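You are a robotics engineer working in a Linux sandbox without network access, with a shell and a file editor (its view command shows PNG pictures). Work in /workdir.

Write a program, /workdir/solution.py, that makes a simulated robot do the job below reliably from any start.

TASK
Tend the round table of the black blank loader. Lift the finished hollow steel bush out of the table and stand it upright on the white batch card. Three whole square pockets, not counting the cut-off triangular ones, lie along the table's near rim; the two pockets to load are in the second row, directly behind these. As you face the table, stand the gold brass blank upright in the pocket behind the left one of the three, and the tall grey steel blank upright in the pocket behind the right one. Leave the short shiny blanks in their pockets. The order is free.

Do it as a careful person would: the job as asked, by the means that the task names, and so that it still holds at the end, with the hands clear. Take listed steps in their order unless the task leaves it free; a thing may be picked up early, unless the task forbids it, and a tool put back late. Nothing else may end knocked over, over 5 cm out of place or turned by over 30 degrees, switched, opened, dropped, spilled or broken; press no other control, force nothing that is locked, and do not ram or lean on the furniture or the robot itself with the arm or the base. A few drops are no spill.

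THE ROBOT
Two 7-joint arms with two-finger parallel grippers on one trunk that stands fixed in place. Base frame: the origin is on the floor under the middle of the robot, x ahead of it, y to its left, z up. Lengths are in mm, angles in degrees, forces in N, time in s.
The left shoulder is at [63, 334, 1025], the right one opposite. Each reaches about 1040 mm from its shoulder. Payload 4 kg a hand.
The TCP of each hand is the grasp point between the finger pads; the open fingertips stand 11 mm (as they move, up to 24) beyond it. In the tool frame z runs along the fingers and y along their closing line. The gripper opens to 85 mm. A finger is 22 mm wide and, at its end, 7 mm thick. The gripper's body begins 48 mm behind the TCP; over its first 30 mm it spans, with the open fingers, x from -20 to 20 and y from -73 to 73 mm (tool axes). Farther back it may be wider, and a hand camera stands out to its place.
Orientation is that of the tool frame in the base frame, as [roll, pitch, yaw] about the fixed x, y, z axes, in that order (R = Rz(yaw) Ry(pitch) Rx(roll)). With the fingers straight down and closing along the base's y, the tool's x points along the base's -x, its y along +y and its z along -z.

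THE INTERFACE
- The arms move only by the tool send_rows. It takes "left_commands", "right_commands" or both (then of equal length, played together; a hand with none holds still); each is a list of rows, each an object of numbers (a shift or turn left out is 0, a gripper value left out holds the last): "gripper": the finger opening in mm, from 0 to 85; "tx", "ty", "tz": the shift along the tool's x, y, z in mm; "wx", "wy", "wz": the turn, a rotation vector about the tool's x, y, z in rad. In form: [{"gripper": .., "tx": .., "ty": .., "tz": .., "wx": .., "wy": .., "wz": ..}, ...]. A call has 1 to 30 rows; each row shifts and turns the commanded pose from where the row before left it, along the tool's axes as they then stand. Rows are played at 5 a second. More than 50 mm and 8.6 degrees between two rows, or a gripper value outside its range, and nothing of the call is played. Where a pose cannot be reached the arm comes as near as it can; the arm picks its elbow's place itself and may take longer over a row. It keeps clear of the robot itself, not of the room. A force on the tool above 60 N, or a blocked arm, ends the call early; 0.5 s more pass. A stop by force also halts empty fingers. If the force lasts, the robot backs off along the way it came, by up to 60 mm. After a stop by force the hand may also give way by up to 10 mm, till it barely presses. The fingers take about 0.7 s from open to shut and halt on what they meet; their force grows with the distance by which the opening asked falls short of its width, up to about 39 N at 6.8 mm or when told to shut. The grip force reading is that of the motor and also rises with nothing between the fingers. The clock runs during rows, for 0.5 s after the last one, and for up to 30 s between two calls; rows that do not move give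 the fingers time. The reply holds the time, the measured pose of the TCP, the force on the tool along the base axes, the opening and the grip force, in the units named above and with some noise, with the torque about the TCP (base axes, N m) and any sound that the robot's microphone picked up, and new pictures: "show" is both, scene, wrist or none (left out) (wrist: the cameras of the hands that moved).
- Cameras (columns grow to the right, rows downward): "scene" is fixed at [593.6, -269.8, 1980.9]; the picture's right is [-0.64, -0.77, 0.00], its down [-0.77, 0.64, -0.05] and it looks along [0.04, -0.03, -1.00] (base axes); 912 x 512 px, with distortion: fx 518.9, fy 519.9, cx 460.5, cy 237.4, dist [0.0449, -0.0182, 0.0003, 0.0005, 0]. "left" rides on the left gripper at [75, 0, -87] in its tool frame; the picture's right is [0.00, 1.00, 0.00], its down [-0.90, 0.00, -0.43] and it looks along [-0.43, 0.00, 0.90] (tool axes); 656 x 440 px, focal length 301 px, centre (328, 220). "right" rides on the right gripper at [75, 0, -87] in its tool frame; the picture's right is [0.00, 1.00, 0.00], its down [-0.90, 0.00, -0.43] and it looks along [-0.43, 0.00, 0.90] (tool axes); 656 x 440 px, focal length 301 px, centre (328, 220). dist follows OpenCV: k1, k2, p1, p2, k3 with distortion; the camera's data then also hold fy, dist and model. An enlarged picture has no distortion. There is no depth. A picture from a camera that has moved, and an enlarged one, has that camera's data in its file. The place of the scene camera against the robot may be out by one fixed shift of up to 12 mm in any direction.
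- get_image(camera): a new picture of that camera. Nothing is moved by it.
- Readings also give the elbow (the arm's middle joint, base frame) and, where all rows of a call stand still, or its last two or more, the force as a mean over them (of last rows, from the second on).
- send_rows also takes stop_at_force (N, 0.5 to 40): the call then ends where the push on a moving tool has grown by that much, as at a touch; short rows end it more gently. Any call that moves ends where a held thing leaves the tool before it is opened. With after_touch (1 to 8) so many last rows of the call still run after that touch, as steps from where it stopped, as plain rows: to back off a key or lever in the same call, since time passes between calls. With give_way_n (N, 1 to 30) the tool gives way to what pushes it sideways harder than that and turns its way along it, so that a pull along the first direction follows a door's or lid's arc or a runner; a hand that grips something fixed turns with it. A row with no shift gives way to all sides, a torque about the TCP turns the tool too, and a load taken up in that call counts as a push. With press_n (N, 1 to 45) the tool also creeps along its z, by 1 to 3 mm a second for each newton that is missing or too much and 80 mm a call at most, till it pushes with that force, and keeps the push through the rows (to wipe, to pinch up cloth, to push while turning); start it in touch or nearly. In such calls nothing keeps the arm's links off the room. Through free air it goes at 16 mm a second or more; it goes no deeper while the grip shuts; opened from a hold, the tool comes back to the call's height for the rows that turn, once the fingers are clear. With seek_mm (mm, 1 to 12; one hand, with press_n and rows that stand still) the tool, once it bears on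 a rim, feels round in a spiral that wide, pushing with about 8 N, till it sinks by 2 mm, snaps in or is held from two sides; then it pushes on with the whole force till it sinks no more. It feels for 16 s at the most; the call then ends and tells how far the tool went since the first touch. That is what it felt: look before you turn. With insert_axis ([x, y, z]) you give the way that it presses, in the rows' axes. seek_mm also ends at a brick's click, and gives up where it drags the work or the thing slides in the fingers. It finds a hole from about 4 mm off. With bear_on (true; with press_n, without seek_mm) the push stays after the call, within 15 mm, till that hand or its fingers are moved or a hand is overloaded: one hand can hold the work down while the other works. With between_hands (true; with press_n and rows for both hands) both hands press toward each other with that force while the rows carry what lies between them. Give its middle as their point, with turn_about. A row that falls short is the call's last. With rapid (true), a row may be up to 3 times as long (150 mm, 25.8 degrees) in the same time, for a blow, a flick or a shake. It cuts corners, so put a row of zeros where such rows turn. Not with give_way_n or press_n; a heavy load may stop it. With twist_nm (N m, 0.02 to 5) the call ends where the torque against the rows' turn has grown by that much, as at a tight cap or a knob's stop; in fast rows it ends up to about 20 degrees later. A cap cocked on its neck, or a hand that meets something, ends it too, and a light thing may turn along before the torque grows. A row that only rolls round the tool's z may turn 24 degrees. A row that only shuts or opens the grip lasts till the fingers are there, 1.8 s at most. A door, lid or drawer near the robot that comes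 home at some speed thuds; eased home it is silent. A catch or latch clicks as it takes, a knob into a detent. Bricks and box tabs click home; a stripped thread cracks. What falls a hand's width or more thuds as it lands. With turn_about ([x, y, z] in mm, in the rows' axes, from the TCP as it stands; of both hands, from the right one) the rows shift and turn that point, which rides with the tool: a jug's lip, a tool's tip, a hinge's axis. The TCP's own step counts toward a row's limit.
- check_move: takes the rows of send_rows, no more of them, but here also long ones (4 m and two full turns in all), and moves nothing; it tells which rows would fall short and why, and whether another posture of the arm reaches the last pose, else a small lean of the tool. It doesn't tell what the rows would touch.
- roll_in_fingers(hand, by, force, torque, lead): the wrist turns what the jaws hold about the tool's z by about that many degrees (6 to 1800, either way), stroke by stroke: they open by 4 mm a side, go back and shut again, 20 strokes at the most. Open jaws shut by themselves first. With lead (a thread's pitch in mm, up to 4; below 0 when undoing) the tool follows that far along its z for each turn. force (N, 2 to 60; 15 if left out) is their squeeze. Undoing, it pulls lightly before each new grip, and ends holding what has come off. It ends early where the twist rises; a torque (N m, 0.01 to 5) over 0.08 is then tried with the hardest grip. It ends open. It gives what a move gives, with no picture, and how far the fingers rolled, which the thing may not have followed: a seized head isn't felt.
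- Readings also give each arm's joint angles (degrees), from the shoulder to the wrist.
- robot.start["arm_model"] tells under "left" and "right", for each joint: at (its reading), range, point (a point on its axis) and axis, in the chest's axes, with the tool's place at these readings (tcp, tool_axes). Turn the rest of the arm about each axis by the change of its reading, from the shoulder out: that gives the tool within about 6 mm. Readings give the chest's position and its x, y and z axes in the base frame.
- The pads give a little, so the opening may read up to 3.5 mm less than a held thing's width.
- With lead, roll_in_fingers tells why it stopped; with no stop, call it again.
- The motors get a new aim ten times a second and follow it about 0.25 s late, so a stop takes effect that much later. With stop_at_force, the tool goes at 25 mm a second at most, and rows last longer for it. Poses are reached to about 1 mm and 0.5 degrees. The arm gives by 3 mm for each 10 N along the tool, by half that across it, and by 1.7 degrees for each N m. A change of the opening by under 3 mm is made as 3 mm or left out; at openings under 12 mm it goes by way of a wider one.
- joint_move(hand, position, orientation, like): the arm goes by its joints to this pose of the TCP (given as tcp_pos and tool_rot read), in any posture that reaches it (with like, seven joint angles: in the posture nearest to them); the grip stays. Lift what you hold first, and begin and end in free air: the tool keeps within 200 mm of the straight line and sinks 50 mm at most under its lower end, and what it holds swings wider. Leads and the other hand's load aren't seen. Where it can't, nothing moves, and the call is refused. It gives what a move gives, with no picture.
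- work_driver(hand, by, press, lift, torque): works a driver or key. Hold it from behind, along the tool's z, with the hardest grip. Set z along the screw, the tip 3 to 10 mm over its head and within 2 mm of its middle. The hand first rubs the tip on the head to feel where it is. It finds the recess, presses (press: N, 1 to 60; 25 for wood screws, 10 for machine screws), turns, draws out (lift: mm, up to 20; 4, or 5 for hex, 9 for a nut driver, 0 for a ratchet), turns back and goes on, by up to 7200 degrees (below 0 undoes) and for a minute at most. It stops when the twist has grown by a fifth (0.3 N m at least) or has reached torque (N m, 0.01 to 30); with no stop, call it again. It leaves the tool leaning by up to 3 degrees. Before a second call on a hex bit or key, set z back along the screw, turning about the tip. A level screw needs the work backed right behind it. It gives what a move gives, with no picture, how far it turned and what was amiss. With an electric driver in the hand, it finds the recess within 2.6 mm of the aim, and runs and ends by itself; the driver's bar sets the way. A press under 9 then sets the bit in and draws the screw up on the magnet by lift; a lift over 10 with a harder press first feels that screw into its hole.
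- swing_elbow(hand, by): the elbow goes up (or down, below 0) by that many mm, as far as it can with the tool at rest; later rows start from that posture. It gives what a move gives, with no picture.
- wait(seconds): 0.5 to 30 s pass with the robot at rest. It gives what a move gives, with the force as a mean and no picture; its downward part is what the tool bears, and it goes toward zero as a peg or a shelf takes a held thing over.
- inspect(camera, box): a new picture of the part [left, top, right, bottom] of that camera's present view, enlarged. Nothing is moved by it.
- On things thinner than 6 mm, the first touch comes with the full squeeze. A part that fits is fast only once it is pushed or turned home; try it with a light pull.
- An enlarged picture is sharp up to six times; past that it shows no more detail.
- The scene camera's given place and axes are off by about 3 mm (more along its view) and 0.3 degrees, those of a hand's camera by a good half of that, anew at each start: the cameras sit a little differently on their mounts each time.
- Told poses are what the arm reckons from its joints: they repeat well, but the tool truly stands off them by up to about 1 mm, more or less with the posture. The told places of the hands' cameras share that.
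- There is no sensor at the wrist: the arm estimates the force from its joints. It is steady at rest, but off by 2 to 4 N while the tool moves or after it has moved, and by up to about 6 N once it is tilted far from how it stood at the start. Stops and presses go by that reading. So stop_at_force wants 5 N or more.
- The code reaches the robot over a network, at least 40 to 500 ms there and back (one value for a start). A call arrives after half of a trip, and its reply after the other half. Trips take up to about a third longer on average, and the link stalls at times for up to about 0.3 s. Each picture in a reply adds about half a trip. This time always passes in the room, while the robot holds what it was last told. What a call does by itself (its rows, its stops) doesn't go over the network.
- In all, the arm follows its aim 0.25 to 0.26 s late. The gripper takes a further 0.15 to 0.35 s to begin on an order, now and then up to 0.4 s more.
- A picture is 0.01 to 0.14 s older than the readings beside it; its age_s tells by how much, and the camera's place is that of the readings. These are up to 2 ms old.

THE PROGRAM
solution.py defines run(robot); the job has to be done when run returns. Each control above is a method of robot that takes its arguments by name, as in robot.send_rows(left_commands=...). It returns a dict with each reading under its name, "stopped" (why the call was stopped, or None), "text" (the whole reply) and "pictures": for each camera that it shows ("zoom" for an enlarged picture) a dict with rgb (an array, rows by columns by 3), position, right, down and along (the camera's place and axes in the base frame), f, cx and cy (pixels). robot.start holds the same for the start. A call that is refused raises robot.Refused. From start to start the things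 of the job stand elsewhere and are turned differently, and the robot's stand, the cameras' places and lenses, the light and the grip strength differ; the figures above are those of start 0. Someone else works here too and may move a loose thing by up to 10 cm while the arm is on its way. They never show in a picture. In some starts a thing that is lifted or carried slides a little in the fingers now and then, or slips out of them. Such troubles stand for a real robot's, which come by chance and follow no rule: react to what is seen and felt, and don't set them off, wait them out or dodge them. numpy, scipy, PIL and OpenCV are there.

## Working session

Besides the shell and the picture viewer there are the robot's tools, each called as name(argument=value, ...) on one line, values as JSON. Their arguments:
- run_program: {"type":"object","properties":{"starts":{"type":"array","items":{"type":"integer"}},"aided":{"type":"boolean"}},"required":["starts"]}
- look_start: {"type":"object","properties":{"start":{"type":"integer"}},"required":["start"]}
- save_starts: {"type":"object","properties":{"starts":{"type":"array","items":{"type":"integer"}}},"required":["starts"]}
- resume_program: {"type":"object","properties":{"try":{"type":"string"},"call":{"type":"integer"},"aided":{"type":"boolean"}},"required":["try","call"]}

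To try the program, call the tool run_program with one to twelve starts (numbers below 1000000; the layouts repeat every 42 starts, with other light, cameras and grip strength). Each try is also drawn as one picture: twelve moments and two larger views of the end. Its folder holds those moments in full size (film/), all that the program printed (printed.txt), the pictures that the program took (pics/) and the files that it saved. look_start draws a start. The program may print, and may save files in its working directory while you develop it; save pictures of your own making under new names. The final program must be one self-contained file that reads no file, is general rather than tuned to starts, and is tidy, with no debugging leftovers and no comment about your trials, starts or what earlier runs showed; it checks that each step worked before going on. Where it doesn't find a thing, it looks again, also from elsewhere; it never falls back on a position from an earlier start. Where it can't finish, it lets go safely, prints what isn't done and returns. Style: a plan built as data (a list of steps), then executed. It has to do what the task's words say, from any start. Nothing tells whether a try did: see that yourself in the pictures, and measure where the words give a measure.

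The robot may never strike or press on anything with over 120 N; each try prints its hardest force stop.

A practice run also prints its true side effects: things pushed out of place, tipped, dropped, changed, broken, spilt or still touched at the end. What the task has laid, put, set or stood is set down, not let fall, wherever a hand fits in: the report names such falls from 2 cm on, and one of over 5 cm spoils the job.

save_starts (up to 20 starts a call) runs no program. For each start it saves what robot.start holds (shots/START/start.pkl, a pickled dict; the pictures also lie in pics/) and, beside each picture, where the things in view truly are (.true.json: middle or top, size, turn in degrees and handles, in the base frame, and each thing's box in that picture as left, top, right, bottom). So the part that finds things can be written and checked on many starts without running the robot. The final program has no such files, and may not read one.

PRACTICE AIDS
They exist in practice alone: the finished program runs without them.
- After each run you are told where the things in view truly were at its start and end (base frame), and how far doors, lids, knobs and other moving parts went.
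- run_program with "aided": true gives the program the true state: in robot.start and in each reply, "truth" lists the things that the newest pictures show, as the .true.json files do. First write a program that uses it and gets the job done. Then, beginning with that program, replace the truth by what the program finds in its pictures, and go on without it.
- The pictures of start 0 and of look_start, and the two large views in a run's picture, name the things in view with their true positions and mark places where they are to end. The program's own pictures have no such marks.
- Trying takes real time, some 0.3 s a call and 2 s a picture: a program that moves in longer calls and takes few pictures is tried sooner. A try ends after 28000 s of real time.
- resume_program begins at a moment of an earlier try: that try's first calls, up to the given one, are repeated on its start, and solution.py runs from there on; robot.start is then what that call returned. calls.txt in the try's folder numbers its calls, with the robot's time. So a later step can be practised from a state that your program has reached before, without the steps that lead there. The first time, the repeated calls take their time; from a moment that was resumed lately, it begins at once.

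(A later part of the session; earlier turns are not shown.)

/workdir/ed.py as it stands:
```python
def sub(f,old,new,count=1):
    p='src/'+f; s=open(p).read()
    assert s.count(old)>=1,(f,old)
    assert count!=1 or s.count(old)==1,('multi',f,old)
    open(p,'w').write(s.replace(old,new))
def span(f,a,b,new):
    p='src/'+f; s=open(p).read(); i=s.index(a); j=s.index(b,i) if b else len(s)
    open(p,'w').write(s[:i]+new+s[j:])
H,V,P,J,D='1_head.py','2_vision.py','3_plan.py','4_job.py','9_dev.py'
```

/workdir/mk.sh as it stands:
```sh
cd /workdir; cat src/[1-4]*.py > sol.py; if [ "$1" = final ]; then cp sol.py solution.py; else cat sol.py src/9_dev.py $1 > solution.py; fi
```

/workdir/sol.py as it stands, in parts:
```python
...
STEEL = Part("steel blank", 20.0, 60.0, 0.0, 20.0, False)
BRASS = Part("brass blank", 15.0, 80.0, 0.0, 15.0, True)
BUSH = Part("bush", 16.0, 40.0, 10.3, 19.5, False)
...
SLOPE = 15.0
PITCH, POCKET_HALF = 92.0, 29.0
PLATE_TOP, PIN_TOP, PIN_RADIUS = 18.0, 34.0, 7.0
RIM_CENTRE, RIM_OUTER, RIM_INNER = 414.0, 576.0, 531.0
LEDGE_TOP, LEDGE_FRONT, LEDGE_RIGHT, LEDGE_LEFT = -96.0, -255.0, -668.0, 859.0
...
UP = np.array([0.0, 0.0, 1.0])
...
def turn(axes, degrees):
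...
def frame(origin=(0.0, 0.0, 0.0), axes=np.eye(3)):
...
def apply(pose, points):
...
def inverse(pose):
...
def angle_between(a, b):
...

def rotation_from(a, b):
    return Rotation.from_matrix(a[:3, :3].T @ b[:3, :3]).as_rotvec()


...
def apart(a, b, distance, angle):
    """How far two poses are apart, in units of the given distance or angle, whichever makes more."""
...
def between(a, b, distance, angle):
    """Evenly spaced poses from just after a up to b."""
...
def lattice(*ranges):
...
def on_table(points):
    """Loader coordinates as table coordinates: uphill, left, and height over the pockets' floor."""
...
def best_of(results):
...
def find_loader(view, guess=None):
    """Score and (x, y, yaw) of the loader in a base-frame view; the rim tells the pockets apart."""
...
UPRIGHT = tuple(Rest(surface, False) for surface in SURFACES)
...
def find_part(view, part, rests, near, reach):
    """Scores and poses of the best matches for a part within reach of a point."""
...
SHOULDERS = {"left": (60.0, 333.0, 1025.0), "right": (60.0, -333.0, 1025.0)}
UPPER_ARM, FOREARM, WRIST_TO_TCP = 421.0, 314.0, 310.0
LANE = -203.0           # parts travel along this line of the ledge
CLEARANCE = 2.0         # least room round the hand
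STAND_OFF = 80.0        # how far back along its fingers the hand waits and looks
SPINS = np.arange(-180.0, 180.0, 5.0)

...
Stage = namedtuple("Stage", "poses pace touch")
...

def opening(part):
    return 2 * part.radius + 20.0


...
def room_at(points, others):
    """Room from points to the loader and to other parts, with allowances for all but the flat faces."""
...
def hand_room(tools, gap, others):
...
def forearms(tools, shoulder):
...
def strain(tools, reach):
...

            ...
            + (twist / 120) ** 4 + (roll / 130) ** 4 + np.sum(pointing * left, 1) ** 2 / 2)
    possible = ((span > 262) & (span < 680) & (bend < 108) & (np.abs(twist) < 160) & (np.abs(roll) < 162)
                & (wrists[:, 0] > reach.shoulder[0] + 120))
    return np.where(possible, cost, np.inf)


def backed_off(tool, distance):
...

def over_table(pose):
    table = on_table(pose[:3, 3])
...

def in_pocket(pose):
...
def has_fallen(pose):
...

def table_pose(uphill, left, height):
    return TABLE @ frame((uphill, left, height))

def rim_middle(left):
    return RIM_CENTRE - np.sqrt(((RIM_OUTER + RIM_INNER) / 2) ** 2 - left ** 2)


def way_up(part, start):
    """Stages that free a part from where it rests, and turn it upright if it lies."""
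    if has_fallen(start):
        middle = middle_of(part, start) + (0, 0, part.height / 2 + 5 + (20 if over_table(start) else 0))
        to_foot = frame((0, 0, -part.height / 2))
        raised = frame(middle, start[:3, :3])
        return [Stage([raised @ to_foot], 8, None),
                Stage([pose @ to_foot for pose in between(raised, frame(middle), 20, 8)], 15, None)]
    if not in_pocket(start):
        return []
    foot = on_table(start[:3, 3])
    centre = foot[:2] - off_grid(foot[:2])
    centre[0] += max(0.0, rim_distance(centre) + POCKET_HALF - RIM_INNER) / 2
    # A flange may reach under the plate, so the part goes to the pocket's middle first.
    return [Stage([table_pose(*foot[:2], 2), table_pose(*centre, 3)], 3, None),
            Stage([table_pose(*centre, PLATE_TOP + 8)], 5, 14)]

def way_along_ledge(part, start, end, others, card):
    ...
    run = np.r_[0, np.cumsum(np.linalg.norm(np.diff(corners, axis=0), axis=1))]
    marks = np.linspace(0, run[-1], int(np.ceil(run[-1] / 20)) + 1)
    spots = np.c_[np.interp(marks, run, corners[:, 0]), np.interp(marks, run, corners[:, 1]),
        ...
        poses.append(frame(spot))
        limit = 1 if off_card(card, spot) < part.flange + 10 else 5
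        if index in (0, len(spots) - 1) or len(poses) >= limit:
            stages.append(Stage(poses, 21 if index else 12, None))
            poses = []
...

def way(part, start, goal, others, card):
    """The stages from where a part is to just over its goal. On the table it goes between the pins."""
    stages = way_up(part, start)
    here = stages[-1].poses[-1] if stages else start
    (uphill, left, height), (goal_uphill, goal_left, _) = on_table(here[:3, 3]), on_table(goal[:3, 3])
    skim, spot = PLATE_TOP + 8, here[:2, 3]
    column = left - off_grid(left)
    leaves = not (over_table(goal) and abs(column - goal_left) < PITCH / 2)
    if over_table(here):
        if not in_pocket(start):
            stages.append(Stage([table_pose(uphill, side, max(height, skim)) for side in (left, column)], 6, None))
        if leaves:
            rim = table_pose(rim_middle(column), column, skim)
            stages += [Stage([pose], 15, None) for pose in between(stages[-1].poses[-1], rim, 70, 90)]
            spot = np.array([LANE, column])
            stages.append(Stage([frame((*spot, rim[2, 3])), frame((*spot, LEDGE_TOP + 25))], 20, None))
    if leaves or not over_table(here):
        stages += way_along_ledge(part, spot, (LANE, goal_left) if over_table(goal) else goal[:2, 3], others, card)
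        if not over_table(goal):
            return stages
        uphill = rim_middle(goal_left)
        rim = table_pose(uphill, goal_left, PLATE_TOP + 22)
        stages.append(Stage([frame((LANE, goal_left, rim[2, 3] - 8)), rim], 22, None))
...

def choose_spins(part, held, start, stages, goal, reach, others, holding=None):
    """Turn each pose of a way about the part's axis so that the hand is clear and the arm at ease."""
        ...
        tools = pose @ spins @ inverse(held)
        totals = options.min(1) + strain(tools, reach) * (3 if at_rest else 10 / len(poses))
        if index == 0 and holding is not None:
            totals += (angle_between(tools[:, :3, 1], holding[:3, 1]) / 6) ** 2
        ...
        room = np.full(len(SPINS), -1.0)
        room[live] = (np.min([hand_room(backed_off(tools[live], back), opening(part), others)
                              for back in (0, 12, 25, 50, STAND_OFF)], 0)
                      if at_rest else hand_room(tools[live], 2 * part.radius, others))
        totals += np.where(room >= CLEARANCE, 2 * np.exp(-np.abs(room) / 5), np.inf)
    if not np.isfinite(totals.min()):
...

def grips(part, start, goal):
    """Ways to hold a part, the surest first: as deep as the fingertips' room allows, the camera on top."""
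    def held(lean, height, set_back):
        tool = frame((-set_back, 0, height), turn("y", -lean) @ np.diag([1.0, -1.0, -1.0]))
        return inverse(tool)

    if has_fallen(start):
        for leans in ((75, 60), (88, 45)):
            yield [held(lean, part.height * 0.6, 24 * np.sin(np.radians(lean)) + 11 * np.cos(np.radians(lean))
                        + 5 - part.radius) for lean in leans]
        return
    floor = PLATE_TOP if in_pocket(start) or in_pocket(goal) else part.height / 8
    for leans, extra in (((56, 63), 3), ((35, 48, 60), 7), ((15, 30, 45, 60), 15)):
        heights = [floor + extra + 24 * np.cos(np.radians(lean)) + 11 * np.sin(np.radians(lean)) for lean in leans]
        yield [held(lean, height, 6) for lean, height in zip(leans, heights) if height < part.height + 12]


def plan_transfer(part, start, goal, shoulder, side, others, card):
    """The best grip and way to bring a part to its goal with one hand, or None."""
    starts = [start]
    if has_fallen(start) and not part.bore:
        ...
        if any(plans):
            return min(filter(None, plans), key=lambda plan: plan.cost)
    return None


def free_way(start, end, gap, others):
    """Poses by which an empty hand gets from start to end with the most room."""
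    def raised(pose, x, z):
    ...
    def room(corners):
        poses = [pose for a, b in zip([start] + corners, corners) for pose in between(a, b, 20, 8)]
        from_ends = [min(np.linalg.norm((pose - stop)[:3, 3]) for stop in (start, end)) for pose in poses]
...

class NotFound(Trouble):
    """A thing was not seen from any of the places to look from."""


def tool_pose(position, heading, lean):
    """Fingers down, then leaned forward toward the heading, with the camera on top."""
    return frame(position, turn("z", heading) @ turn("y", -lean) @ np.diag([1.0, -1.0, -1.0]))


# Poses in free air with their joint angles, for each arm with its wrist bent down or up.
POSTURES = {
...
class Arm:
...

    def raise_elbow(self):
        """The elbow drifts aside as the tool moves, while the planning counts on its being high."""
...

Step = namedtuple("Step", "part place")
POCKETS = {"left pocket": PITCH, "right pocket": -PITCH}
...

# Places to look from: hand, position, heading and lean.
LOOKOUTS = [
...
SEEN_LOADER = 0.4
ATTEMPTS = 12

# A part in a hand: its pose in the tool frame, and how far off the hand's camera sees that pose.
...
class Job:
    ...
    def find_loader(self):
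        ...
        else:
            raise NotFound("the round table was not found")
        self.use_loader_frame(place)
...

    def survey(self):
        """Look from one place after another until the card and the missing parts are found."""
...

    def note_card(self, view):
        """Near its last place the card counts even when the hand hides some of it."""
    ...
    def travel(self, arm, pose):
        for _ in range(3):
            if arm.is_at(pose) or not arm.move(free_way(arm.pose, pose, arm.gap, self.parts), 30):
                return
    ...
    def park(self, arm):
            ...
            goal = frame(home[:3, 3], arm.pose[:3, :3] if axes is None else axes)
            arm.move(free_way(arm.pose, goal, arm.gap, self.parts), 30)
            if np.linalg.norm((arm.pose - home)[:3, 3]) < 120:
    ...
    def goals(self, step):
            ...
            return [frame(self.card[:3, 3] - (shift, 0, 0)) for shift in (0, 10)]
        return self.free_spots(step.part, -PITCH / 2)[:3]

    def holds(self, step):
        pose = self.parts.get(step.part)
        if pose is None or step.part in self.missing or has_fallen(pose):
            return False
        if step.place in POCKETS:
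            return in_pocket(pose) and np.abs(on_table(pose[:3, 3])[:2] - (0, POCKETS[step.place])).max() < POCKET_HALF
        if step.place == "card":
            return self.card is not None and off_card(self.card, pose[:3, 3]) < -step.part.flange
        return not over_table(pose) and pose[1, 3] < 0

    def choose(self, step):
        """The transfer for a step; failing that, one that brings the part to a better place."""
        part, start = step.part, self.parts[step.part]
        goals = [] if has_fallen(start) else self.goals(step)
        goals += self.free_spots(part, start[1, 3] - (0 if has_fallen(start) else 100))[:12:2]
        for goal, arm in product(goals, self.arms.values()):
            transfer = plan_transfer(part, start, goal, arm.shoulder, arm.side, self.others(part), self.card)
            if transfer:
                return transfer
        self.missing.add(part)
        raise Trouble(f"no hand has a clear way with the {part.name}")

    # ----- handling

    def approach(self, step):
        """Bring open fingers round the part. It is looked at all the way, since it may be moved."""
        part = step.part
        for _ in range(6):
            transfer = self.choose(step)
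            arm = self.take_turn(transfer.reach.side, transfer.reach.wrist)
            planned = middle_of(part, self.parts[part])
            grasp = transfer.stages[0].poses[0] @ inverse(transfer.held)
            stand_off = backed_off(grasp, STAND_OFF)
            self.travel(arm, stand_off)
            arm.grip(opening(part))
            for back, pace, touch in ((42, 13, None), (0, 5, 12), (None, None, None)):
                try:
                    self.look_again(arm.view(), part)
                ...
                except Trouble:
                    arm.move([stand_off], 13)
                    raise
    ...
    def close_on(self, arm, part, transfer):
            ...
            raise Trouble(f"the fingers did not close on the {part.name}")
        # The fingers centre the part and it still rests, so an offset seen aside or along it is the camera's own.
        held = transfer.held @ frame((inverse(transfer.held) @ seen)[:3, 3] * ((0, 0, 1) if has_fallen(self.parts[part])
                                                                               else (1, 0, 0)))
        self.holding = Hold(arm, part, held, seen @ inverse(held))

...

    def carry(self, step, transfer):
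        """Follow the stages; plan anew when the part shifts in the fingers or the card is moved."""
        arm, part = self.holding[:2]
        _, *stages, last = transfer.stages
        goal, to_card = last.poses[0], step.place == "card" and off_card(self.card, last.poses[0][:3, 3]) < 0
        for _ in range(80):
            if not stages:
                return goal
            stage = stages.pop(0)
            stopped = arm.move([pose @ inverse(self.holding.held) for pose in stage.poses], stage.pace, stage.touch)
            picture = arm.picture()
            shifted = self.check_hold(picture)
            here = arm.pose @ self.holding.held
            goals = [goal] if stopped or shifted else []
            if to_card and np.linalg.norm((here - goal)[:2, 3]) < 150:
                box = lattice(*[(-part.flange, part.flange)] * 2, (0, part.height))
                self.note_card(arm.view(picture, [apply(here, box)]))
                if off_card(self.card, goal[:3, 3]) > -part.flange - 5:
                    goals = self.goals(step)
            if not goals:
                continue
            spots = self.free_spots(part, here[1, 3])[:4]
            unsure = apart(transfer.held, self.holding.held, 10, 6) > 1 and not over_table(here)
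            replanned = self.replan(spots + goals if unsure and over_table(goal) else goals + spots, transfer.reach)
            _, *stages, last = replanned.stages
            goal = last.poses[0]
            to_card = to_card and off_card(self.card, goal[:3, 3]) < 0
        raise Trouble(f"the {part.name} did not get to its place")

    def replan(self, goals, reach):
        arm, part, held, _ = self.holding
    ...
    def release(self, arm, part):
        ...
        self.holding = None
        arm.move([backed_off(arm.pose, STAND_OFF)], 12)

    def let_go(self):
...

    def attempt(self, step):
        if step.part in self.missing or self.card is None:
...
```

View /workdir/v/a.png

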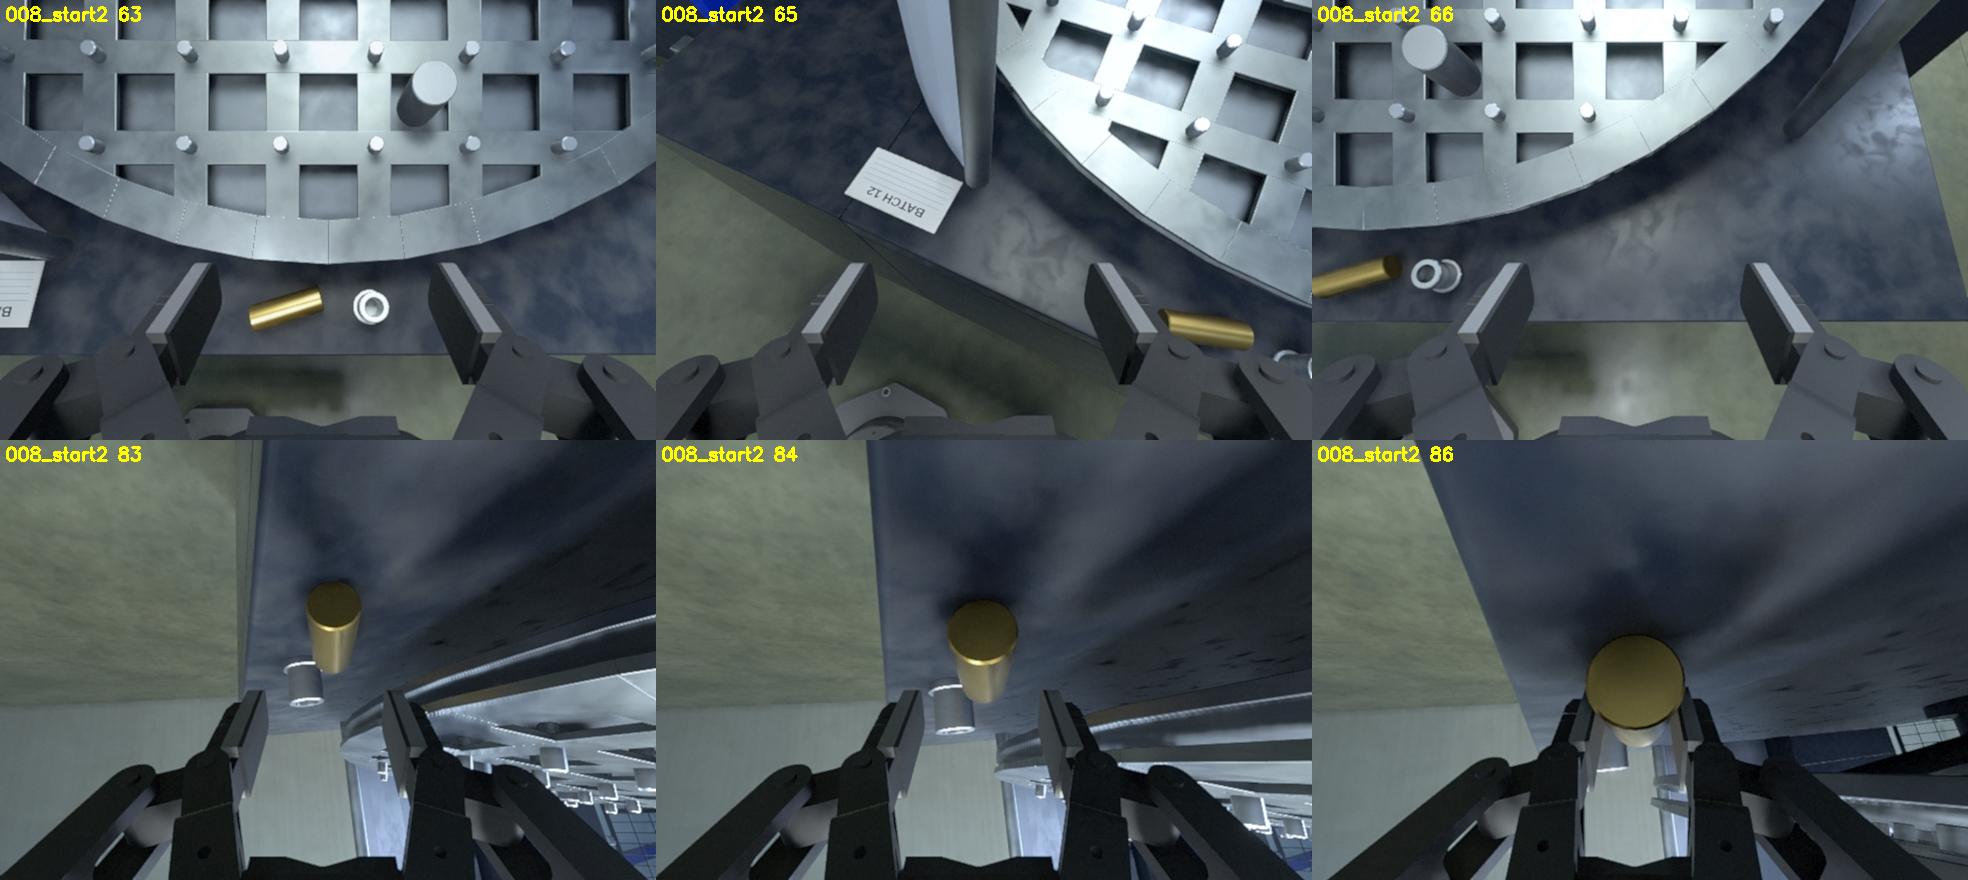

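```bash
cd /workdir && cp -r src src_008 && cat > e1.py <<'EOF'
from ed import *
sub(P,'''STAND_OFF = 80.0 ''','''SKIM = PLATE_TOP + 8    # and this high over the pockets' floor
STAND_OFF = 80.0 ''')
sub(P,'''CLEARANCE = 2.0         # least room round the hand
SKIM = PLATE_TOP + 8    # and this high over the pockets' floor
''','''SKIM = PLATE_TOP + 8    # and this high over the pockets' floor
CLEARANCE = 2.0         # least room round the hand
''')
sub(P,'''UPPER_ARM, FOREARM, WRIST_TO_TCP = 421.0, 314.0, 310.0
''','''UPPER_ARM, FOREARM, WRIST_TO_TCP = 421.0, 314.0, 310.0
LEAST_SPAN, MOST_SPAN = 256.0, 680.0    # from shoulder to wrist
''')
sub(P,'''    possible = ((span > 262) & (span < 680) & (bend < 108) & (np.abs(twist) < 160) & (np.abs(roll) < 162)
                & (wrists[:, 0] > reach.shoulder[0] + 120))''','''    possible = ((span > LEAST_SPAN) & (span < MOST_SPAN) & (bend > 6) & (bend < 108) & (np.abs(twist) < 160)
                & (np.abs(roll) < 162) & (wrists[:, 0] > reach.shoulder[0] + 100))''')
sub(P,'''def rim_middle(left):
    return RIM_CENTRE - np.sqrt(((RIM_OUTER + RIM_INNER) / 2) ** 2 - left ** 2)
''','''def track(part, column):
    """Poses from high over the lane to a column's second pocket.

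    The part crosses the rim upright, then keeps low over the bar to the column's left and rounds the pin there.
    """
    bar, berth = column + PITCH / 2, PIN_RADIUS + part.flange + 8
    edge = RIM_CENTRE - np.sqrt(RIM_OUTER ** 2 - bar ** 2)
    x, _, z = table_pose(edge + 8, bar, PLATE_TOP)[:3, 3] + (0, 0, part.flange * np.tan(np.radians(SLOPE)) + 7)
    bend = [(-PITCH / 2 - berth * np.cos(arc), bar - berth * np.sin(arc)) for arc in np.linspace(0, np.pi / 2, 5)]
    spots = [(edge + 24, bar)] + bend + [(-PITCH / 4, column), (0, column)]
    return [frame((LANE, bar, z)), frame((x, bar, z))] + [table_pose(*spot, SKIM) for spot in spots]


def in_pairs(poses):
    return [Stage(poses[first:first + 2], 9, None) for first in range(0, len(poses), 2)]
''')
sub(P,"Stage([table_pose(*centre, PLATE_TOP + 8)], 5, 14)]","Stage([table_pose(*centre, SKIM)], 5, 14)]")
span(P,'def way_up(','    foot = on_table(start','''def way_up(part, start):
    """Stages that free a part from where it rests, and turn it upright if it lies."""
    if has_fallen(start):
        middle = middle_of(part, start)
        to_foot = frame((0, 0, -part.height / 2))
        aside = np.array([0 if over_table(start) else min(0, LANE - 15 - middle[0]), 0, 8])
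        raised = frame(middle + aside + (0, 0, part.height / 2 + (17 if over_table(start) else -3)), start[:3, :3])
        return [Stage([frame((0, 0, 8)) @ start, frame(aside) @ start, raised @ to_foot], 8, None),
                Stage([pose @ to_foot for pose in between(raised, frame(raised[:3, 3]), 20, 8)], 15, None)]
''')
sub(P,'''    foot = on_table(start[:3, 3])
    centre =''','''    foot = on_table(start[:3, 3])
    if not in_pocket(start):
        return [Stage([table_pose(*foot[:2], max(foot[2], SKIM))], 6, None)] if over_table(start) else []
    centre =''')
span(P,'def way(part','def choose_spins','''def way(part, start, goal, others, card):
    """The stages from where a part is to just over its goal."""
    def column_of(pose):
        return PITCH * np.round((pose[1, 3] - PITCH / 4) / PITCH)

    stages = way_up(part, start)
    here = stages[-1].poses[-1] if stages else start
    if over_table(here):
        poses = track(part, column_of(here))
        nearest = np.argmin([np.linalg.norm((pose - here)[:3, 3]) for pose in poses])
        if over_table(goal) and column_of(goal) == column_of(here):
            return stages + in_pairs(poses[nearest:])
        here = poses[0]
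        stages += in_pairs(poses[nearest:0:-1]) + [Stage([here, frame((*here[:2, 3], LEDGE_TOP + 20))], 18, None)]
    if not over_table(goal):
        return stages + way_along_ledge(part, here[:2, 3], goal[:2, 3], others, card)
    top, *poses = track(part, column_of(goal))
    return (stages + way_along_ledge(part, here[:2, 3], top[:2, 3], others, card) + [Stage([top], 20, None)]
            + in_pairs(poses))


''')
sub(P,"stages.append(Stage(poses, 21 if index else 12, None))","stages.append(Stage(poses, 21 if index else 12, None))")
sub(P,'''        totals = options.min(1) + strain(tools, reach) * (3 if at_rest else 10 / len(poses))
''','''        totals = options.min(1) + (2 * strain(tools, reach) + strain(backed_off(tools, STAND_OFF), reach)
                                   if at_rest else strain(tools, reach) * 10 / len(poses))
''')
span(P,'def grips(','    floor = PLATE_TOP','''def grips(part, start, goal):
    """Groups of ways to hold a part, the surest first: as deep as the fingertips' room allows.

    The fingers lean from the part's axis with the camera on top; at a lean below 0 it is underneath.
    """
    def held(lean, height, set_back):
        return inverse(tool_pose((-set_back * np.sign(lean), 0, height), 0, lean))

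    def tip_depth(lean):
        return 24 * abs(np.cos(np.radians(lean))) + 11 * abs(np.sin(np.radians(lean)))

    if has_fallen(start):
        for room, leans in product((5, 9), ((75, -60, 60, -45), (88, -75, 45, -30))):
            yield [held(lean, part.height * (1 - abs(lean) / 200), tip_depth(90 - lean) + room - part.radius)
                   for lean in leans]
        return
''')
span(P,'        heights = [floor + extra','\n\ndef plan_transfer','''        heights = [floor + extra + tip_depth(lean) for lean in leans]
        yield [held(lean, height, 6) for lean, height in zip(leans, heights) if height < part.height + 12]
''')
tp='''def tool_pose(position, heading, lean):
    """Fingers down, then leaned forward toward the heading, with the camera on top."""
    return frame(position, turn("z", heading) @ turn("y", -lean) @ np.diag([1.0, -1.0, -1.0]))


'''
sub(J,tp,'')
sub(P,'def opening(part):',tp+'def opening(part):')
sub(P,'''def free_way(start, end, gap, others):
    """Poses by which an empty hand gets from start to end with the most room."""''','''def free_way(start, end, gap, shoulder, others):
    """Poses by which an empty hand gets from start to end with the most room, also from its own shoulder."""''')
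span(P,'        poses = [pose for a, b in zip([start] + corners','\n    ways = ','''        poses = np.array([pose for a, b in zip([start] + corners, corners) for pose in between(a, b, 20, 8)])
        from_ends = np.min([np.linalg.norm((poses - stop)[:, :3, 3], axis=1) for stop in (start, end)], 0)
        span = np.linalg.norm(forearms(poses, shoulder)[0] - shoulder, axis=1)
        return min(0.0, np.min(hand_room(poses, gap, others) - np.minimum(0.3 * from_ends, 25)),
                   (span.min() - LEAST_SPAN) / 3)
''')
sub(J,'free_way(arm.pose, pose, arm.gap, self.parts)','free_way(arm.pose, pose, arm.gap, arm.shoulder, self.parts)')
sub(J,'free_way(arm.pose, goal, arm.gap, self.parts)','free_way(arm.pose, goal, arm.gap, arm.shoulder, self.parts)')
EOF
python e1.py && sh mk.sh && cat > f1.py <<'EOF'
import sys,time,json,numpy as np
from sol import *
import u
def layout(s):
    st,t=u.start(s); O=np.array(t['first loading pocket']['top'])-[0,92,0]
    P={p:frame(np.array(t[n]['centre'])-O-[0,0,p.height/2]) for p,n in((STEEL,'steel blank'),(BRASS,'brass blank')) if n in t}
    c=t['batch card']; card=frame((*(np.array(c['centre'])-O)[:2],-94),turn('z',c['yaw']))
    return O,P,card
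def best(part,start,goal,O,others,card):
    for side in('right','left'):
        r=plan_transfer(part,start,goal,np.array(SHOULDERS[side])-O,side,others,card)
        if r: return r
def d(r):
    if r is None: return '   NONE          '
    z=(r.stages[0].poses[0]@inverse(r.held))[:3,2]
    return '%s%s %4.1f l%2.0f a%3.0f  '%(r.reach.side[0],r.reach.wrist[0],r.cost,angle_between(r.held[:3,2],-UP),np.degrees(np.arctan2(z[1],z[0])))
if __name__=='__main__':
  for s in range(30):
    try: O,P,card=layout(s)
    except Exception as e: print(s,'x',e); continue
    if len(P)<2: print(s,'hidden'); continue
    b=table_pose(-13,93,0); sg=table_pose(0,-92,0); bg=table_pose(0,92,0); pk=frame((LANE,-25,-96))
    print(s,O[:2],int(P[STEEL][1,3]),int(P[BRASS][1,3]),d(best(STEEL,P[STEEL],sg,O,{BRASS:P[BRASS],BUSH:b},card)),d(best(BUSH,b,pk,O,{BRASS:P[BRASS],STEEL:sg},card)),
      d(best(BRASS,P[BRASS],bg,O,{BUSH:pk,STEEL:sg},card)),d(best(BUSH,pk,frame(card[:3,3]),O,{BRASS:bg,STEEL:sg},card)))
EOF
python f1.py
```

```text
0 [ 757. -360.] 514 592 ru 11.7 l56 a 45   ru 13.7 l56 a 26   ru  8.3 l63 a 50   ru 11.6 l56 a 40  
1 [ 757. -360.] 557 682 ru 12.0 l56 a 25   ru 13.7 l56 a 26   ru  8.6 l63 a 50   ru 11.1 l56 a 40  
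2 [ 757. -360.] 506 627 ru 11.7 l56 a 45   ru 13.7 l56 a 26   ru  8.3 l63 a 50   ru 11.3 l56 a 40  
3 [ 807. -360.] 543 688 ru  8.4 l56 a 25   ru  9.5 l56 a 26   ru  7.6 l63 a 35   ru  7.1 l56 a 30  
4 [ 757. -360.] 671 766 ru 12.9 l63 a 35   ru 13.7 l56 a 26   ru 10.8 l63 a 40   ru 10.2 l56 a 40  
5 [ 757. -310.] 503 665 ru 11.4 l56 a 30   ru 13.1 l56 a  0   ru  8.1 l63 a 45   ru 10.8 l56 a-40  
6 [ 757. -410.] 696 766 ru 12.0 l63 a 50   ru 13.2 l56 a 26   ru  9.4 l63 a 50   ru 10.8 l56 a 30  
7 [ 757. -360.] 618 727 ru 12.5 l56 a 25   ru 13.7 l56 a 26   ru  9.9 l63 a 40   ru 10.3 l56 a 40  
8 [ 757. -360.] 613 689 ru 12.4 l56 a 30   ru 13.7 l56 a 26   ru  8.6 l63 a 50   ru 10.2 l56 a 40  
9 [ 757. -410.] 597 811 ru 11.3 l56 a 45   ru 13.2 l56 a 26   ru 10.4 l63 a 45   ru 10.3 l56 a 30  
10 [ 757. -410.] 525 640 ru 11.3 l56 a 45   ru 13.2 l56 a 26   ru  8.8 l63 a 50   ru 12.0 l56 a 30  
11 [ 807. -310.] 657 740 ru 10.2 l63 a 35   ru  9.3 l56 a 26   ru 13.7 l63 a 40   ru  7.2 l63 a 40  
12 [ 757. -360.] 635 790 ru 12.6 l56 a 30   ru 13.7 l56 a 26   ru 11.8 l63 a 45   ru 10.1 l56 a 40  
13 [ 757. -360.] 537 619 ru 11.8 l56 a 45   ru 13.7 l56 a 26   ru  8.3 l63 a 50   ru 12.4 l56 a-45  
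14 [ 807. -360.] 647 736 ru  8.8 l63 a 35   ru  9.5 l56 a 26   ru  8.0 l63 a 40   ru  7.1 l56 a 30  
15 [ 757. -410.] 609 706 ru 11.4 l56 a 45   ru 13.2 l56 a 26   ru  8.9 l63 a 50   ru 10.6 l56 a 30  
16 [ 807. -310.] 677 744 ru 12.2 l63 a 35   ru  9.3 l56 a 26   lu  7.9 l63 a-25   ru  7.0 l63 a 40  
17 [ 807. -310.] 631 714 ru  9.7 l63 a 35   ru  9.3 l56 a 26   ru 11.3 l63 a 40   ru  7.2 l63 a 40  
18 [ 757. -260.] 615 728 ru 12.1 l63 a 35   ru 11.9 l56 a  0   ru 19.0 l63 a 65   ru 10.7 l63 a-35  
19 [ 807. -360.] 532 644 ru  8.1 l56 a 30   ru  9.5 l56 a 26   ru  6.3 l63 a 40   ru  8.6 l56 a 30  
20 [ 757. -360.] 555 638 ru 11.9 l56 a 45   ru 13.7 l56 a 26   ru  8.4 l63 a 50   ru 11.9 l56 a 40  
21 [ 807. -360.] 565 697 ru  8.3 l56 a 30   ru  9.5 l56 a 26   ru  7.0 l63 a 40   ru  6.9 l56 a 30  
22 [ 757. -360.] 583 654 ru 12.5 l56 a 25   ru 13.7 l56 a 26   ru  8.5 l63 a 50   ru 11.4 l56 a 40  
23 [ 757. -410.] 512 682 ru 11.4 l56 a 45   ru 13.2 l56 a 26   ru  8.9 l63 a 50   ru 12.0 l56 a 30  
24 [ 757. -360.] 601 664 ru 13.0 l56 a 65   ru 13.7 l56 a 26   ru  8.4 l63 a 50   ru 10.2 l56 a 40  
25 [ 807. -360.] 527 626 ru  7.9 l56 a 30   ru  9.5 l56 a 26   ru  6.1 l63 a 40   ru  6.9 l56 a 30  
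26 [ 757. -360.] 502 686 ru 11.6 l56 a 45   ru 13.7 l56 a 26   ru  8.5 l63 a 50   ru 11.2 l56 a 40  
27 [ 807. -360.] 610 668 ru 10.0 l63 a 60   ru  9.5 l56 a 26   ru  6.7 l63 a 40   ru  7.4 l63 a 35  
28 [ 757. -310.] 608 671 ru 13.4 l63 a 55   ru 13.1 l56 a  0   ru  8.4 l63 a 45   ru 10.5 l56 a 40  
29 [ 757. -410.] 574 640 ru 12.0 l56 a 45   ru 13.2 l56 a 26   ru  8.8 l63 a 50   ru 12.4 l56 a 30  
```

```bash
cd /workdir && cat > f2.py <<'EOF'
from f1 import *
from multiprocessing import Pool
def one(a):
    part,x,y,h,O=a
    m,ax=resting(part,FALLEN[0],np.array([[x,y,h]],float)); st=standing(m[0]-ax[0]*part.height/2,ax[0])
    card=frame((-185,450,-94)); oth={BUSH:frame((LANE,-25,-96))} if part==BRASS else {}
    t=time.time()
    for gy in (y,y+50,y-50):
        r=best(part,st,frame((LANE,gy,-96)),np.array(O),oth,card)
        if r: break
    return r and '%s%s%3.0f'%(r.reach.side[0],r.reach.wrist[0],np.degrees(np.arctan2(*inverse(r.held)[[0,2],2]*[1,-1]))), time.time()-t
if __name__=='__main__':
  with Pool(2) as p:
    for part,y in((BRASS,138),(STEEL,-46),(BUSH,138)):
        print(part.name)
        for x in(-240,-220,-203,-185,-165):
            R=p.map(one,[(part,x,y,h,(757,-360,916)) for h in range(0,360 if part.bore else 180,30 if part.bore else 20)])
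            print(x,' '.join('%6s'%(r[0] or '-') for r in R),'%.1fs'%max(r[1] for r in R),flush=True)
EOF
OMP_NUM_THREADS=1 timeout 570 python f2.py
```

```text
brass blank
-240  rd-60  rd-60  rd-60  rd-60  rd-60  rd-60  rd-60  rd-60  rd-60 1.2s
-220  rd-60  rd-60  rd-60  rd-60  rd-60  rd-60  rd-60  rd-60  rd-60 0.7s
-203  rd-60  rd-60  rd-60  rd-60  rd-60  rd-60  rd-60  rd-60  rd-60 1.0s
-185  rd-60  rd-60  rd-45      -      -  rd-45  rd-60  rd-60  rd-60 5.1s
-165  rd-60  rd-45      -      -      -      -  rd-30  rd-60  rd-60 4.5s
steel blank
-240  rd-60  rd-60  rd-60  rd-60  rd-60  rd-60  rd-60  rd-60  rd-60 0.5s
-220  rd-60  rd-60  rd-60  rd-60  rd-60  rd-60  rd-60  rd-60  rd-60 0.5s
-203  rd-60  rd-60  rd-60  rd-45      -      -  rd 45  rd-60  rd-60 3.9s
-185  rd-60  rd-60  rd-45      -      -      -      -  rd 45  rd-60 4.1s
-165  rd-60      -      -      -      -      -      -      -      - 4.1s
bush
-240  rd-75  rd-75  rd 60  rd-45  rd-45  rd-60  rd-60  rd-60  rd-60  rd-60  rd-60  rd-75 0.6s
-220  rd-75  ld 88  rd-75  rd-60  rd-45  rd-45  rd-60  rd-60  rd-60  rd-60  rd-75  rd-75 1.2s
-203  rd-75  ld 88  ld 75  rd-60  rd-45  rd-45  rd-60  rd-60  rd-60  rd-75  rd-75  rd-75 1.3s
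-185      -      -      -      -  rd-45  rd-45  rd-45  rd-45      -      -      -      - 2.1s
-165      -      -      -      -      -  rd-45  rd-45      -      -      -      -      - 3.2s
```

```bash
cd /workdir && cat > e2.py <<'EOF'
from ed import *
sub(P,"int(np.ceil(run[-1] / 20)) + 1)","int(np.ceil(run[-1] / 15)) + 1)")
sub(P,"part.flange + 10 else 5\n","part.flange + 10 else 6\n")
sub(P,"stages.append(Stage(poses, 21 if index else 12, None))","stages.append(Stage(poses, 16, None))")
sub(P,'''STAND_OFF = 80.0        # how far back along its fingers the hand waits and looks
''','''RUN_IN = 42.0           # how far the open hand goes straight along its fingers
''')
sub(P,'''def over_table(pose):''','''def stand_off(tool):
    """Where the hand looks from before and after a grasp; its fingers are higher than any part there."""
    return frame((0, 0, 35)) @ backed_off(tool, 75)


def over_table(pose):''')
sub(P,"strain(backed_off(tools, STAND_OFF), reach)","strain(stand_off(tools), reach)")
span(P,"        room[live] = (np.min([hand_room(backed_off","        totals += np.where(room >=",'''        if at_rest:
            run_in = [backed_off(tools[live], back) for back in (0, 12, 25, RUN_IN)] + [stand_off(tools[live])]
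            room[live] = np.min([hand_room(stop, opening(part), others) for stop in run_in], 0)
        else:
            room[live] = hand_room(tools[live], 2 * part.radius, others)
''')
sub(P,'''            return min(filter(None, plans), key=lambda plan: plan.cost)
''','''            best = min(filter(None, plans), key=lambda plan: plan.cost)
            return best._replace(cost=best.cost + 5 * rank)
''')
sub(H,'''def rotation_from(a, b):''','''def righted(pose, height):
    """The pose tipped upright the shortest way, with its foot at this height."""
    return frame((*pose[:2, 3], height), standing(pose[:3, 3], pose[:3, 2])[:3, :3].T @ pose[:3, :3])


def rotation_from(a, b):''')
span(J,'Step = namedtuple','# Places to look from','''# A step puts a part in a place; one that only makes way for another step is void once that is done.
Step = namedtuple("Step", "part place makes_way_for", defaults=[None])
POCKETS = {"left pocket": PITCH, "right pocket": -PITCH}

# The bush has to make room for the brass blank, and on the card it would stand in that blank's way.
PLAN = [
    Step(STEEL, "right pocket"),
    Step(BUSH, "ledge", makes_way_for=Step(BRASS, "left pocket")),
    Step(BRASS, "left pocket"),
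    Step(BUSH, "card"),
]

''')
sub(J,"ATTEMPTS = 12\n","ATTEMPTS = 12           # for each step\nROUNDS = 3              # through the plan\n")
span(J,'    def survey(self):','    def note_card','''    def views(self):
        """Look from one place after another for as long as the card or a part is missing."""
        for side, *lookout in LOOKOUTS:
            if self.card is not None and not self.missing:
                return
            arm = self.take_turn(side, "down")
            self.travel(arm, tool_pose(*lookout))
            arm.grip(85)
            view = arm.view()
            self.note_card(view)
            yield view

    def survey(self):
        """Search for the card and the missing parts."""
        earlier = []
        for view in self.views():
            ahead = view.position + view.axes[:, 2] * (view.position[2] + 50) / -view.axes[2, 2]
            for part in sorted(self.missing):
                if self.note_part(part, find_part(view, part, UPRIGHT, ahead, 330)) or part not in self.parts:
                    continue
                # The grid is full of outlines like a lying part's, so that takes a second view to confirm it.
                for score, pose in find_part(view, part, FALLEN, ahead, 330) if earlier else ():
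                    if score >= SEEN and part in self.missing:
                        self.note_part(part, [match for other in earlier
                                              for match in find_part(other, part, FALLEN, middle_of(part, pose), 5)
                                              if abs(match[1][:3, 2] @ pose[:3, 2]) > 0.98])
            earlier.append(view)

    def review(self):
        """See that each part is still where it was left; one that is not counts as missing."""
        self.missing.update(self.parts)
        for view in self.views():
            for part in sorted(self.missing & set(self.parts)):
                self.note_part(part, find_part(view, part, UPRIGHT, middle_of(part, self.parts[part]), 15))

    def note_part(self, part, matches):
        """Take the best of the matches that are not some other part; tell whether it is good enough."""
        taken = [middle_of(*other) for other in self.others(part).items() if other[0] not in self.missing]
        score, pose = best_of(match for match in matches
                              if all(np.linalg.norm(middle_of(part, match[1]) - other) > 27 for other in taken))
        if score >= SEEN:
            self.parts[part] = pose
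            self.missing.discard(part)
        return score >= SEEN

''')
sub(J,"return self.free_spots(step.part, -PITCH / 2)[:3]","return self.free_spots(step.part, -25)[:3]")
span(J,'    def holds(self, step):','    # ----- handling','''    def holds(self, step):
        if step.makes_way_for and self.holds(step.makes_way_for):
            return True
        pose = self.parts.get(step.part)
        if pose is None or step.part in self.missing or has_fallen(pose):
            return False
        if step.place in POCKETS:
            return in_pocket(pose) and off_pocket(POCKETS[step.place], pose[:3, 3]) < 0
        if step.place == "card":
            return self.card is not None and off_card(self.card, pose[:3, 3]) < -step.part.flange
        return not over_table(pose) and pose[1, 3] < 30

    def is_blocked(self, step):
        """Whether another part is in the step's pocket, or may be: the bush starts in the table."""
        return step.place in POCKETS and (BUSH not in self.parts or any(
            off_pocket(POCKETS[step.place], middle_of(*other)) < 10 for other in self.others(step.part).items()))

    def can_stand(self, part, pose):
        """Whether a held part can go straight down onto the ledge."""
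        column = np.linspace((*pose[:2, 3], LEDGE_TOP + 30), middle_of(part, pose) + (0, 0, 15), 5)
        return (not has_fallen(pose) and pose[0, 3] > LEDGE_FRONT + part.flange
                and room_at(column, self.others(part)).min() > part.flange)

    def choose(self, step):
        """The transfer for a step; failing that, one that brings the part to a better place."""
        part, start = step.part, self.parts[step.part]
        goals = [] if has_fallen(start) else self.goals(step)
        goals += self.free_spots(part, start[1, 3] - (0 if has_fallen(start) else 100))[:12:2]
        for goal in goals:
            transfers = [plan_transfer(part, start, goal, arm.shoulder, arm.side, self.others(part), self.card)
                         for arm in self.arms.values()]
            if any(transfers):
                return min(filter(None, transfers), key=lambda plan: plan.cost + 8 * (plan.reach.side == "left"))
        self.missing.add(part)
        raise Trouble(f"no hand has a clear way with the {part.name}")

''')
sub(J,'''            stand_off = backed_off(grasp, STAND_OFF)
            self.travel(arm, stand_off)
''','''            self.travel(arm, stand_off(grasp))
''')
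sub(J,"((42, 13, None), (0, 5, 12), (None, None, None))","((RUN_IN, 13, None), (0, 5, 12), (None, None, None))")
sub(J,"arm.move([stand_off], 13)","arm.withdraw(grasp)",2)
sub(J,'''    def raise_elbow(self):''','''    def withdraw(self, grasp):
        inside = (inverse(grasp) @ self.pose)[2, 3] + RUN_IN
        self.move([backed_off(self.pose, max(inside, 0.0)), stand_off(grasp)], 12)

    def raise_elbow(self):''')
sub(J,"        arm.move([backed_off(arm.pose, STAND_OFF)], 12)\n","        arm.withdraw(arm.pose)\n")
span(J,"        # The fingers centre the part and it still rests","        self.holding = Hold(",'''        # The part still rests and the fingers centre it, so it can be off one way only; the rest is the camera's error.
        free = (0, 0, 1) if has_fallen(self.parts[part]) else (1, 0, 0)
        held = transfer.held @ frame((inverse(transfer.held) @ seen)[:3, 3] * free)
''')
span(J,'    def carry(self','    def replan','''    def carry(self, step, transfer):
        """Follow the stages and tell where to set the part down: at once, for a new grip, if it slides over the ledge.

        The way is planned anew when the part shifts elsewhere, the hand is stopped or the card is moved.
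        """
        arm, part, first_held, _ = self.holding
        _, *stages, last = transfer.stages
        for _ in range(120):
            goal = last.poses[0]
            if not stages:
                return goal
            stage = stages.pop(0)
            stopped = arm.move([pose @ inverse(self.holding.held) for pose in stage.poses], stage.pace, stage.touch)
            picture = arm.picture()
            goals = [goal] if self.check_hold(picture) or stopped else []
            here = arm.pose @ self.holding.held
            if apart(first_held, self.holding.held, 8, 8) > 1 and self.can_stand(part, here):
                return righted(here, LEDGE_TOP)
            if step.place == "card" and off_card(self.card, goal[:3, 3]) < 0 and off_card(self.card, here[:3, 3]) < 110:
                box = lattice(*[(-part.flange, part.flange)] * 2, (0, part.height))
                self.note_card(arm.view(picture, [apply(here, box)]))
                if off_card(self.card, goal[:3, 3]) > -part.flange - 5:
                    goals = self.goals(step)
            if goals:
                _, *stages, last = self.replan(goals + self.free_spots(part, here[1, 3])[:4], transfer.reach).stages
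        raise Trouble(f"the {part.name} did not get to its place")

''')
span(J,'    def attempt(self',None,'''    # ----- the steps

    def attempt(self, step):
        if step.part in self.missing or self.card is None:
            self.survey()
        if step.part in self.missing or self.card is None:
            raise Hopeless(f"the {step.part.name if self.card is not None else 'card'} was not found")
        if self.holds(step):
            return
        if self.is_blocked(step):
            raise Hopeless("the pocket was not seen to be free")
        arm, transfer = self.approach(step)
        self.close_on(arm, step.part, transfer)
        goal = self.carry(step, transfer)
        self.set_down(goal)
        self.parts[step.part] = goal
        self.release(arm, step.part)
        view = arm.view()
        self.note_card(view)
        self.look_again(view, step.part)

    def do(self, step):
        for _ in range(ATTEMPTS):
            if self.holds(step):
                return
            try:
                self.attempt(step)
            except (Trouble, self.robot.Refused) as trouble:
                print(f"{step.part.name} to the {step.place}: {trouble}")
                self.let_go()
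                if isinstance(trouble, Hopeless):
                    return

    def execute(self, plan):
        self.find_loader()
        for _ in range(ROUNDS):
            for step in plan:
                self.do(step)
            self.review()
            if all(self.holds(step) for step in plan):
                return

    def stand_clear(self):
        with suppress(Trouble, self.robot.Refused):
            self.let_go()
        for arm in self.arms.values():
            with suppress(Trouble, self.robot.Refused):
                self.park(arm)


def run(robot):
    job = Job(robot)
    try:
        job.execute(PLAN)
    except (Trouble, robot.Refused) as trouble:
        print(f"Giving up: {trouble}")
    job.stand_clear()
    for step in PLAN:
        if not step.makes_way_for and not job.holds(step):
            print(f"Not done: {step.part.name} to the {step.place}")
''')
sub(J,'''class NotFound(Trouble):
    """A thing was not seen from any of the places to look from."""''','''class Hopeless(Trouble):
    """Another attempt at the same step would end the same way."""''')
sub(J,'raise NotFound("the round table was not found")','raise Hopeless("the round table was not found")')
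EOF
python e2.py && sh mk.sh && grep -n "STAND_OFF\|NotFound\|rim_middle" sol.py; python f1.py | head -20; grep -B3 MOVED runs/008_start{4,24,6}/log.txt | cut -c1-170 | head -50
```

```text
0 [ 757. -360.] 514 592 ru 12.5 l56 a 25   ru 14.2 l56 a 26   ru  8.5 l63 a 45   ru 12.3 l56 a 40  
1 [ 757. -360.] 557 682 ru 12.7 l56 a 25   ru 14.2 l56 a 26   ru  8.9 l63 a 45   ru 11.8 l56 a 40  
2 [ 757. -360.] 506 627 ru 12.5 l56 a 25   ru 14.2 l56 a 26   ru  8.5 l63 a 45   ru 11.9 l56 a 40  
3 [ 807. -360.] 543 688 ru  9.1 l56 a 25   ru  9.8 l56 a 26   ru  7.7 l63 a 35   ru  7.6 l56 a 30  
4 [ 757. -360.] 671 766 ru 13.5 l63 a 35   ru 14.2 l56 a 26   ru 11.1 l63 a 40   ru 11.2 l56 a 35  
5 [ 757. -310.] 503 665 ru 11.9 l56 a 30   ru 13.3 l56 a  0   ru  8.4 l63 a 45   ru 11.4 l56 a-40  
6 [ 757. -410.] 696 766 ru 13.0 l63 a 50   ru 13.6 l56 a 26   ru  9.7 l63 a 45   ru 11.6 l56 a 30  
7 [ 757. -360.] 618 727 ru 13.2 l56 a 25   ru 14.2 l56 a 26   ru 10.2 l63 a 40   ru 11.2 l56 a 35  
8 [ 757. -360.] 613 689 ru 13.1 l56 a 30   ru 14.2 l56 a 26   ru  8.9 l63 a 45   ru 11.3 l56 a 35  
9 [ 757. -410.] 597 811 ru 12.4 l56 a 45   ru 13.6 l56 a 26   ru 10.7 l63 a 45   ru 11.1 l56 a 30  
10 [ 757. -410.] 525 640 ru 12.3 l56 a 45   ru 13.6 l56 a 26   ru  9.1 l63 a 50   ru 12.2 l56 a 30  
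11 [ 807. -310.] 657 740 ru 11.0 l63 a 35   ru  9.6 l56 a 26   ru 14.1 l63 a 40   ru  8.0 l63 a 40  
12 [ 757. -360.] 635 790 ru 13.4 l56 a 30   ru 14.2 l56 a 26   ru 12.2 l63 a 40   ru 11.2 l56 a 35  
13 [ 757. -360.] 537 619 ru 12.6 l56 a 30   ru 14.2 l56 a 26   ru  8.5 l63 a 45   ru 12.9 l56 a-45  
14 [ 807. -360.] 647 736 ru  9.5 l63 a 35   ru  9.8 l56 a 26   ru  8.2 l63 a 40   ru  7.8 l56 a 30  
15 [ 757. -410.] 609 706 ru 12.4 l56 a 40   ru 13.6 l56 a 26   ru  9.2 l63 a 50   ru 11.5 l56 a 30  
16 [ 807. -310.] 677 744 ru 13.1 l63 a 35   ru  9.6 l56 a 26   lu  8.2 l63 a-25   ru  7.8 l63 a 40  
17 [ 807. -310.] 631 714 ru 10.5 l63 a 35   ru  9.6 l56 a 26   ru 11.6 l63 a 40   ru  8.0 l63 a 40  
18 [ 757. -260.] 615 728 ru 12.5 l63 a 35   ru 12.2 l56 a  0   ru 19.6 l63 a 50   ru 11.4 l63 a-35  
19 [ 807. -360.] 532 644 ru  8.7 l56 a 30   ru  9.8 l56 a 26   ru  6.4 l63 a 40   ru  9.0 l56 a 30  
runs/008_start4/log.txt-  48.7 #17 r send 10 [-242.4  209.4   82.5] az 15 ln 61 g 85.2 F [-4.6  2.8 -0.6] q [-11  21 -51 141 -40 -47  33] el [139 -32 395]   
runs/008_start4/log.txt-  51.2 #18 r send 10 [-246.6  499.6   51.2] az 36 ln 63 g 85.2 F [-4.7  4.  -1.8] q [ 21  43 -48 116 -44 -52  50] el [266  99 311]   
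runs/008_start4/log.txt-  52.9 #19 r swin 0 [-247.1  498.7   51.7] az 37 ln 63 g 85.2 F [-3.3  3.1 -2.4] q [ 36  35 -24 116 -38 -41  34] el [197 139 345]   
runs/008_start4/log.txt:  54.6 MOVED steel blank [-194.  671.  -66.] [-194.  609.  -66.] 0 -32.0
runs/008_start4/log.txt-  54.6 #20 r send 6 [-248.7  614.9  -19. ] az 45 ln 63 g 85.2 F [-3.   2.7 -2.1] q [ 41  51 -24 102 -30 -41  36] el [247 213 267]   
runs/008_start4/log.txt:  56.0 MOVED steel blank [-194.  609.  -66.] [-194.  601.  -66.] 0 -32.0
--
runs/008_start4/log.txt- 111.1     find_held pic 12 0.91 d [ 0.  -0.1 -0.4] ang 0.5 (0.2s)
runs/008_start4/log.txt- 112.4 #53 r send 1 [-209.6  556.   -39.9] az 35 ln 56 g 39.5 F [-2.8  1.7 -5.6] q [ 51  47  -4 101 -39 -29  27] el [195 238 289] HELDERR [-0.6  0
runs/008_start4/log.txt- 112.4     find_held pic 13 0.84 d [ 0.  -0.3 -0.1] ang 0.0 (0.2s)
runs/008_start4/log.txt: 113.6 MOVED batch card [-184.  490.  -95.] [-183.  472.  -91.] 4 85.0
--
runs/008_start24/log.txt-  46.0 #16 r join 0 [-158.6   11.3  104.2] az -0 ln 60 g 85.3 F [-0.6 -2.2 -0.1] q [ -6  13  -2 132   8 -26  -4] el [ 94 -13 410]   
runs/008_start24/log.txt-  48.7 #17 r send 10 [-240.2  215.5   78.6] az 25 ln 59 g 85.3 F [-0.2 -1.3  1.2] q [  2  13 -19 140   2 -31   5] el [ 94   0 410]   
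runs/008_start24/log.txt-  51.5 #18 r send 10 [-240.9  505.6   42. ] az 61 ln 56 g 85.3 F [-0.4 -2.5 -1.3] q [ 14  37 -34 109  19 -14   9] el [247  57 337]   
runs/008_start24/log.txt:  52.7 MOVED steel blank [-187.  601.  -66.] [-128.  608.  -66.] 0 -5.0
runs/008_start24/log.txt-  52.7 #19 r send 3 [-216.3  534.    -8.9] az 65 ln 56 g 85.3 F [ 0.2 -2.2  0.6] q [ 14  48 -35 102  24 -14  12] el [302  70 285]   
runs/008_start24/log.txt:  54.2 MOVED steel blank [-128.  608.  -66.] [-123.  608.  -66.] 0 -5.0
```

```bash
cd /workdir && cat > e3.py <<'EOF'
from ed import *
sub(P,'''def table_pose(uphill''','''def off_pocket(column, point):
    return np.max(np.abs(on_table(point)[:2] - (0, column))) - POCKET_HALF


def table_pose(uphill''')
EOF
python e3.py && sh mk.sh && python -m pyflakes sol.py 2>&1 | head; awk 'length>120' sol.py; df -h /workdir | tail -1; du -sh runs
```

```text
python3.13: No module named pyflakes
/dev/vda        252G  3.7G   78G   5% /
2.2G	runs
```

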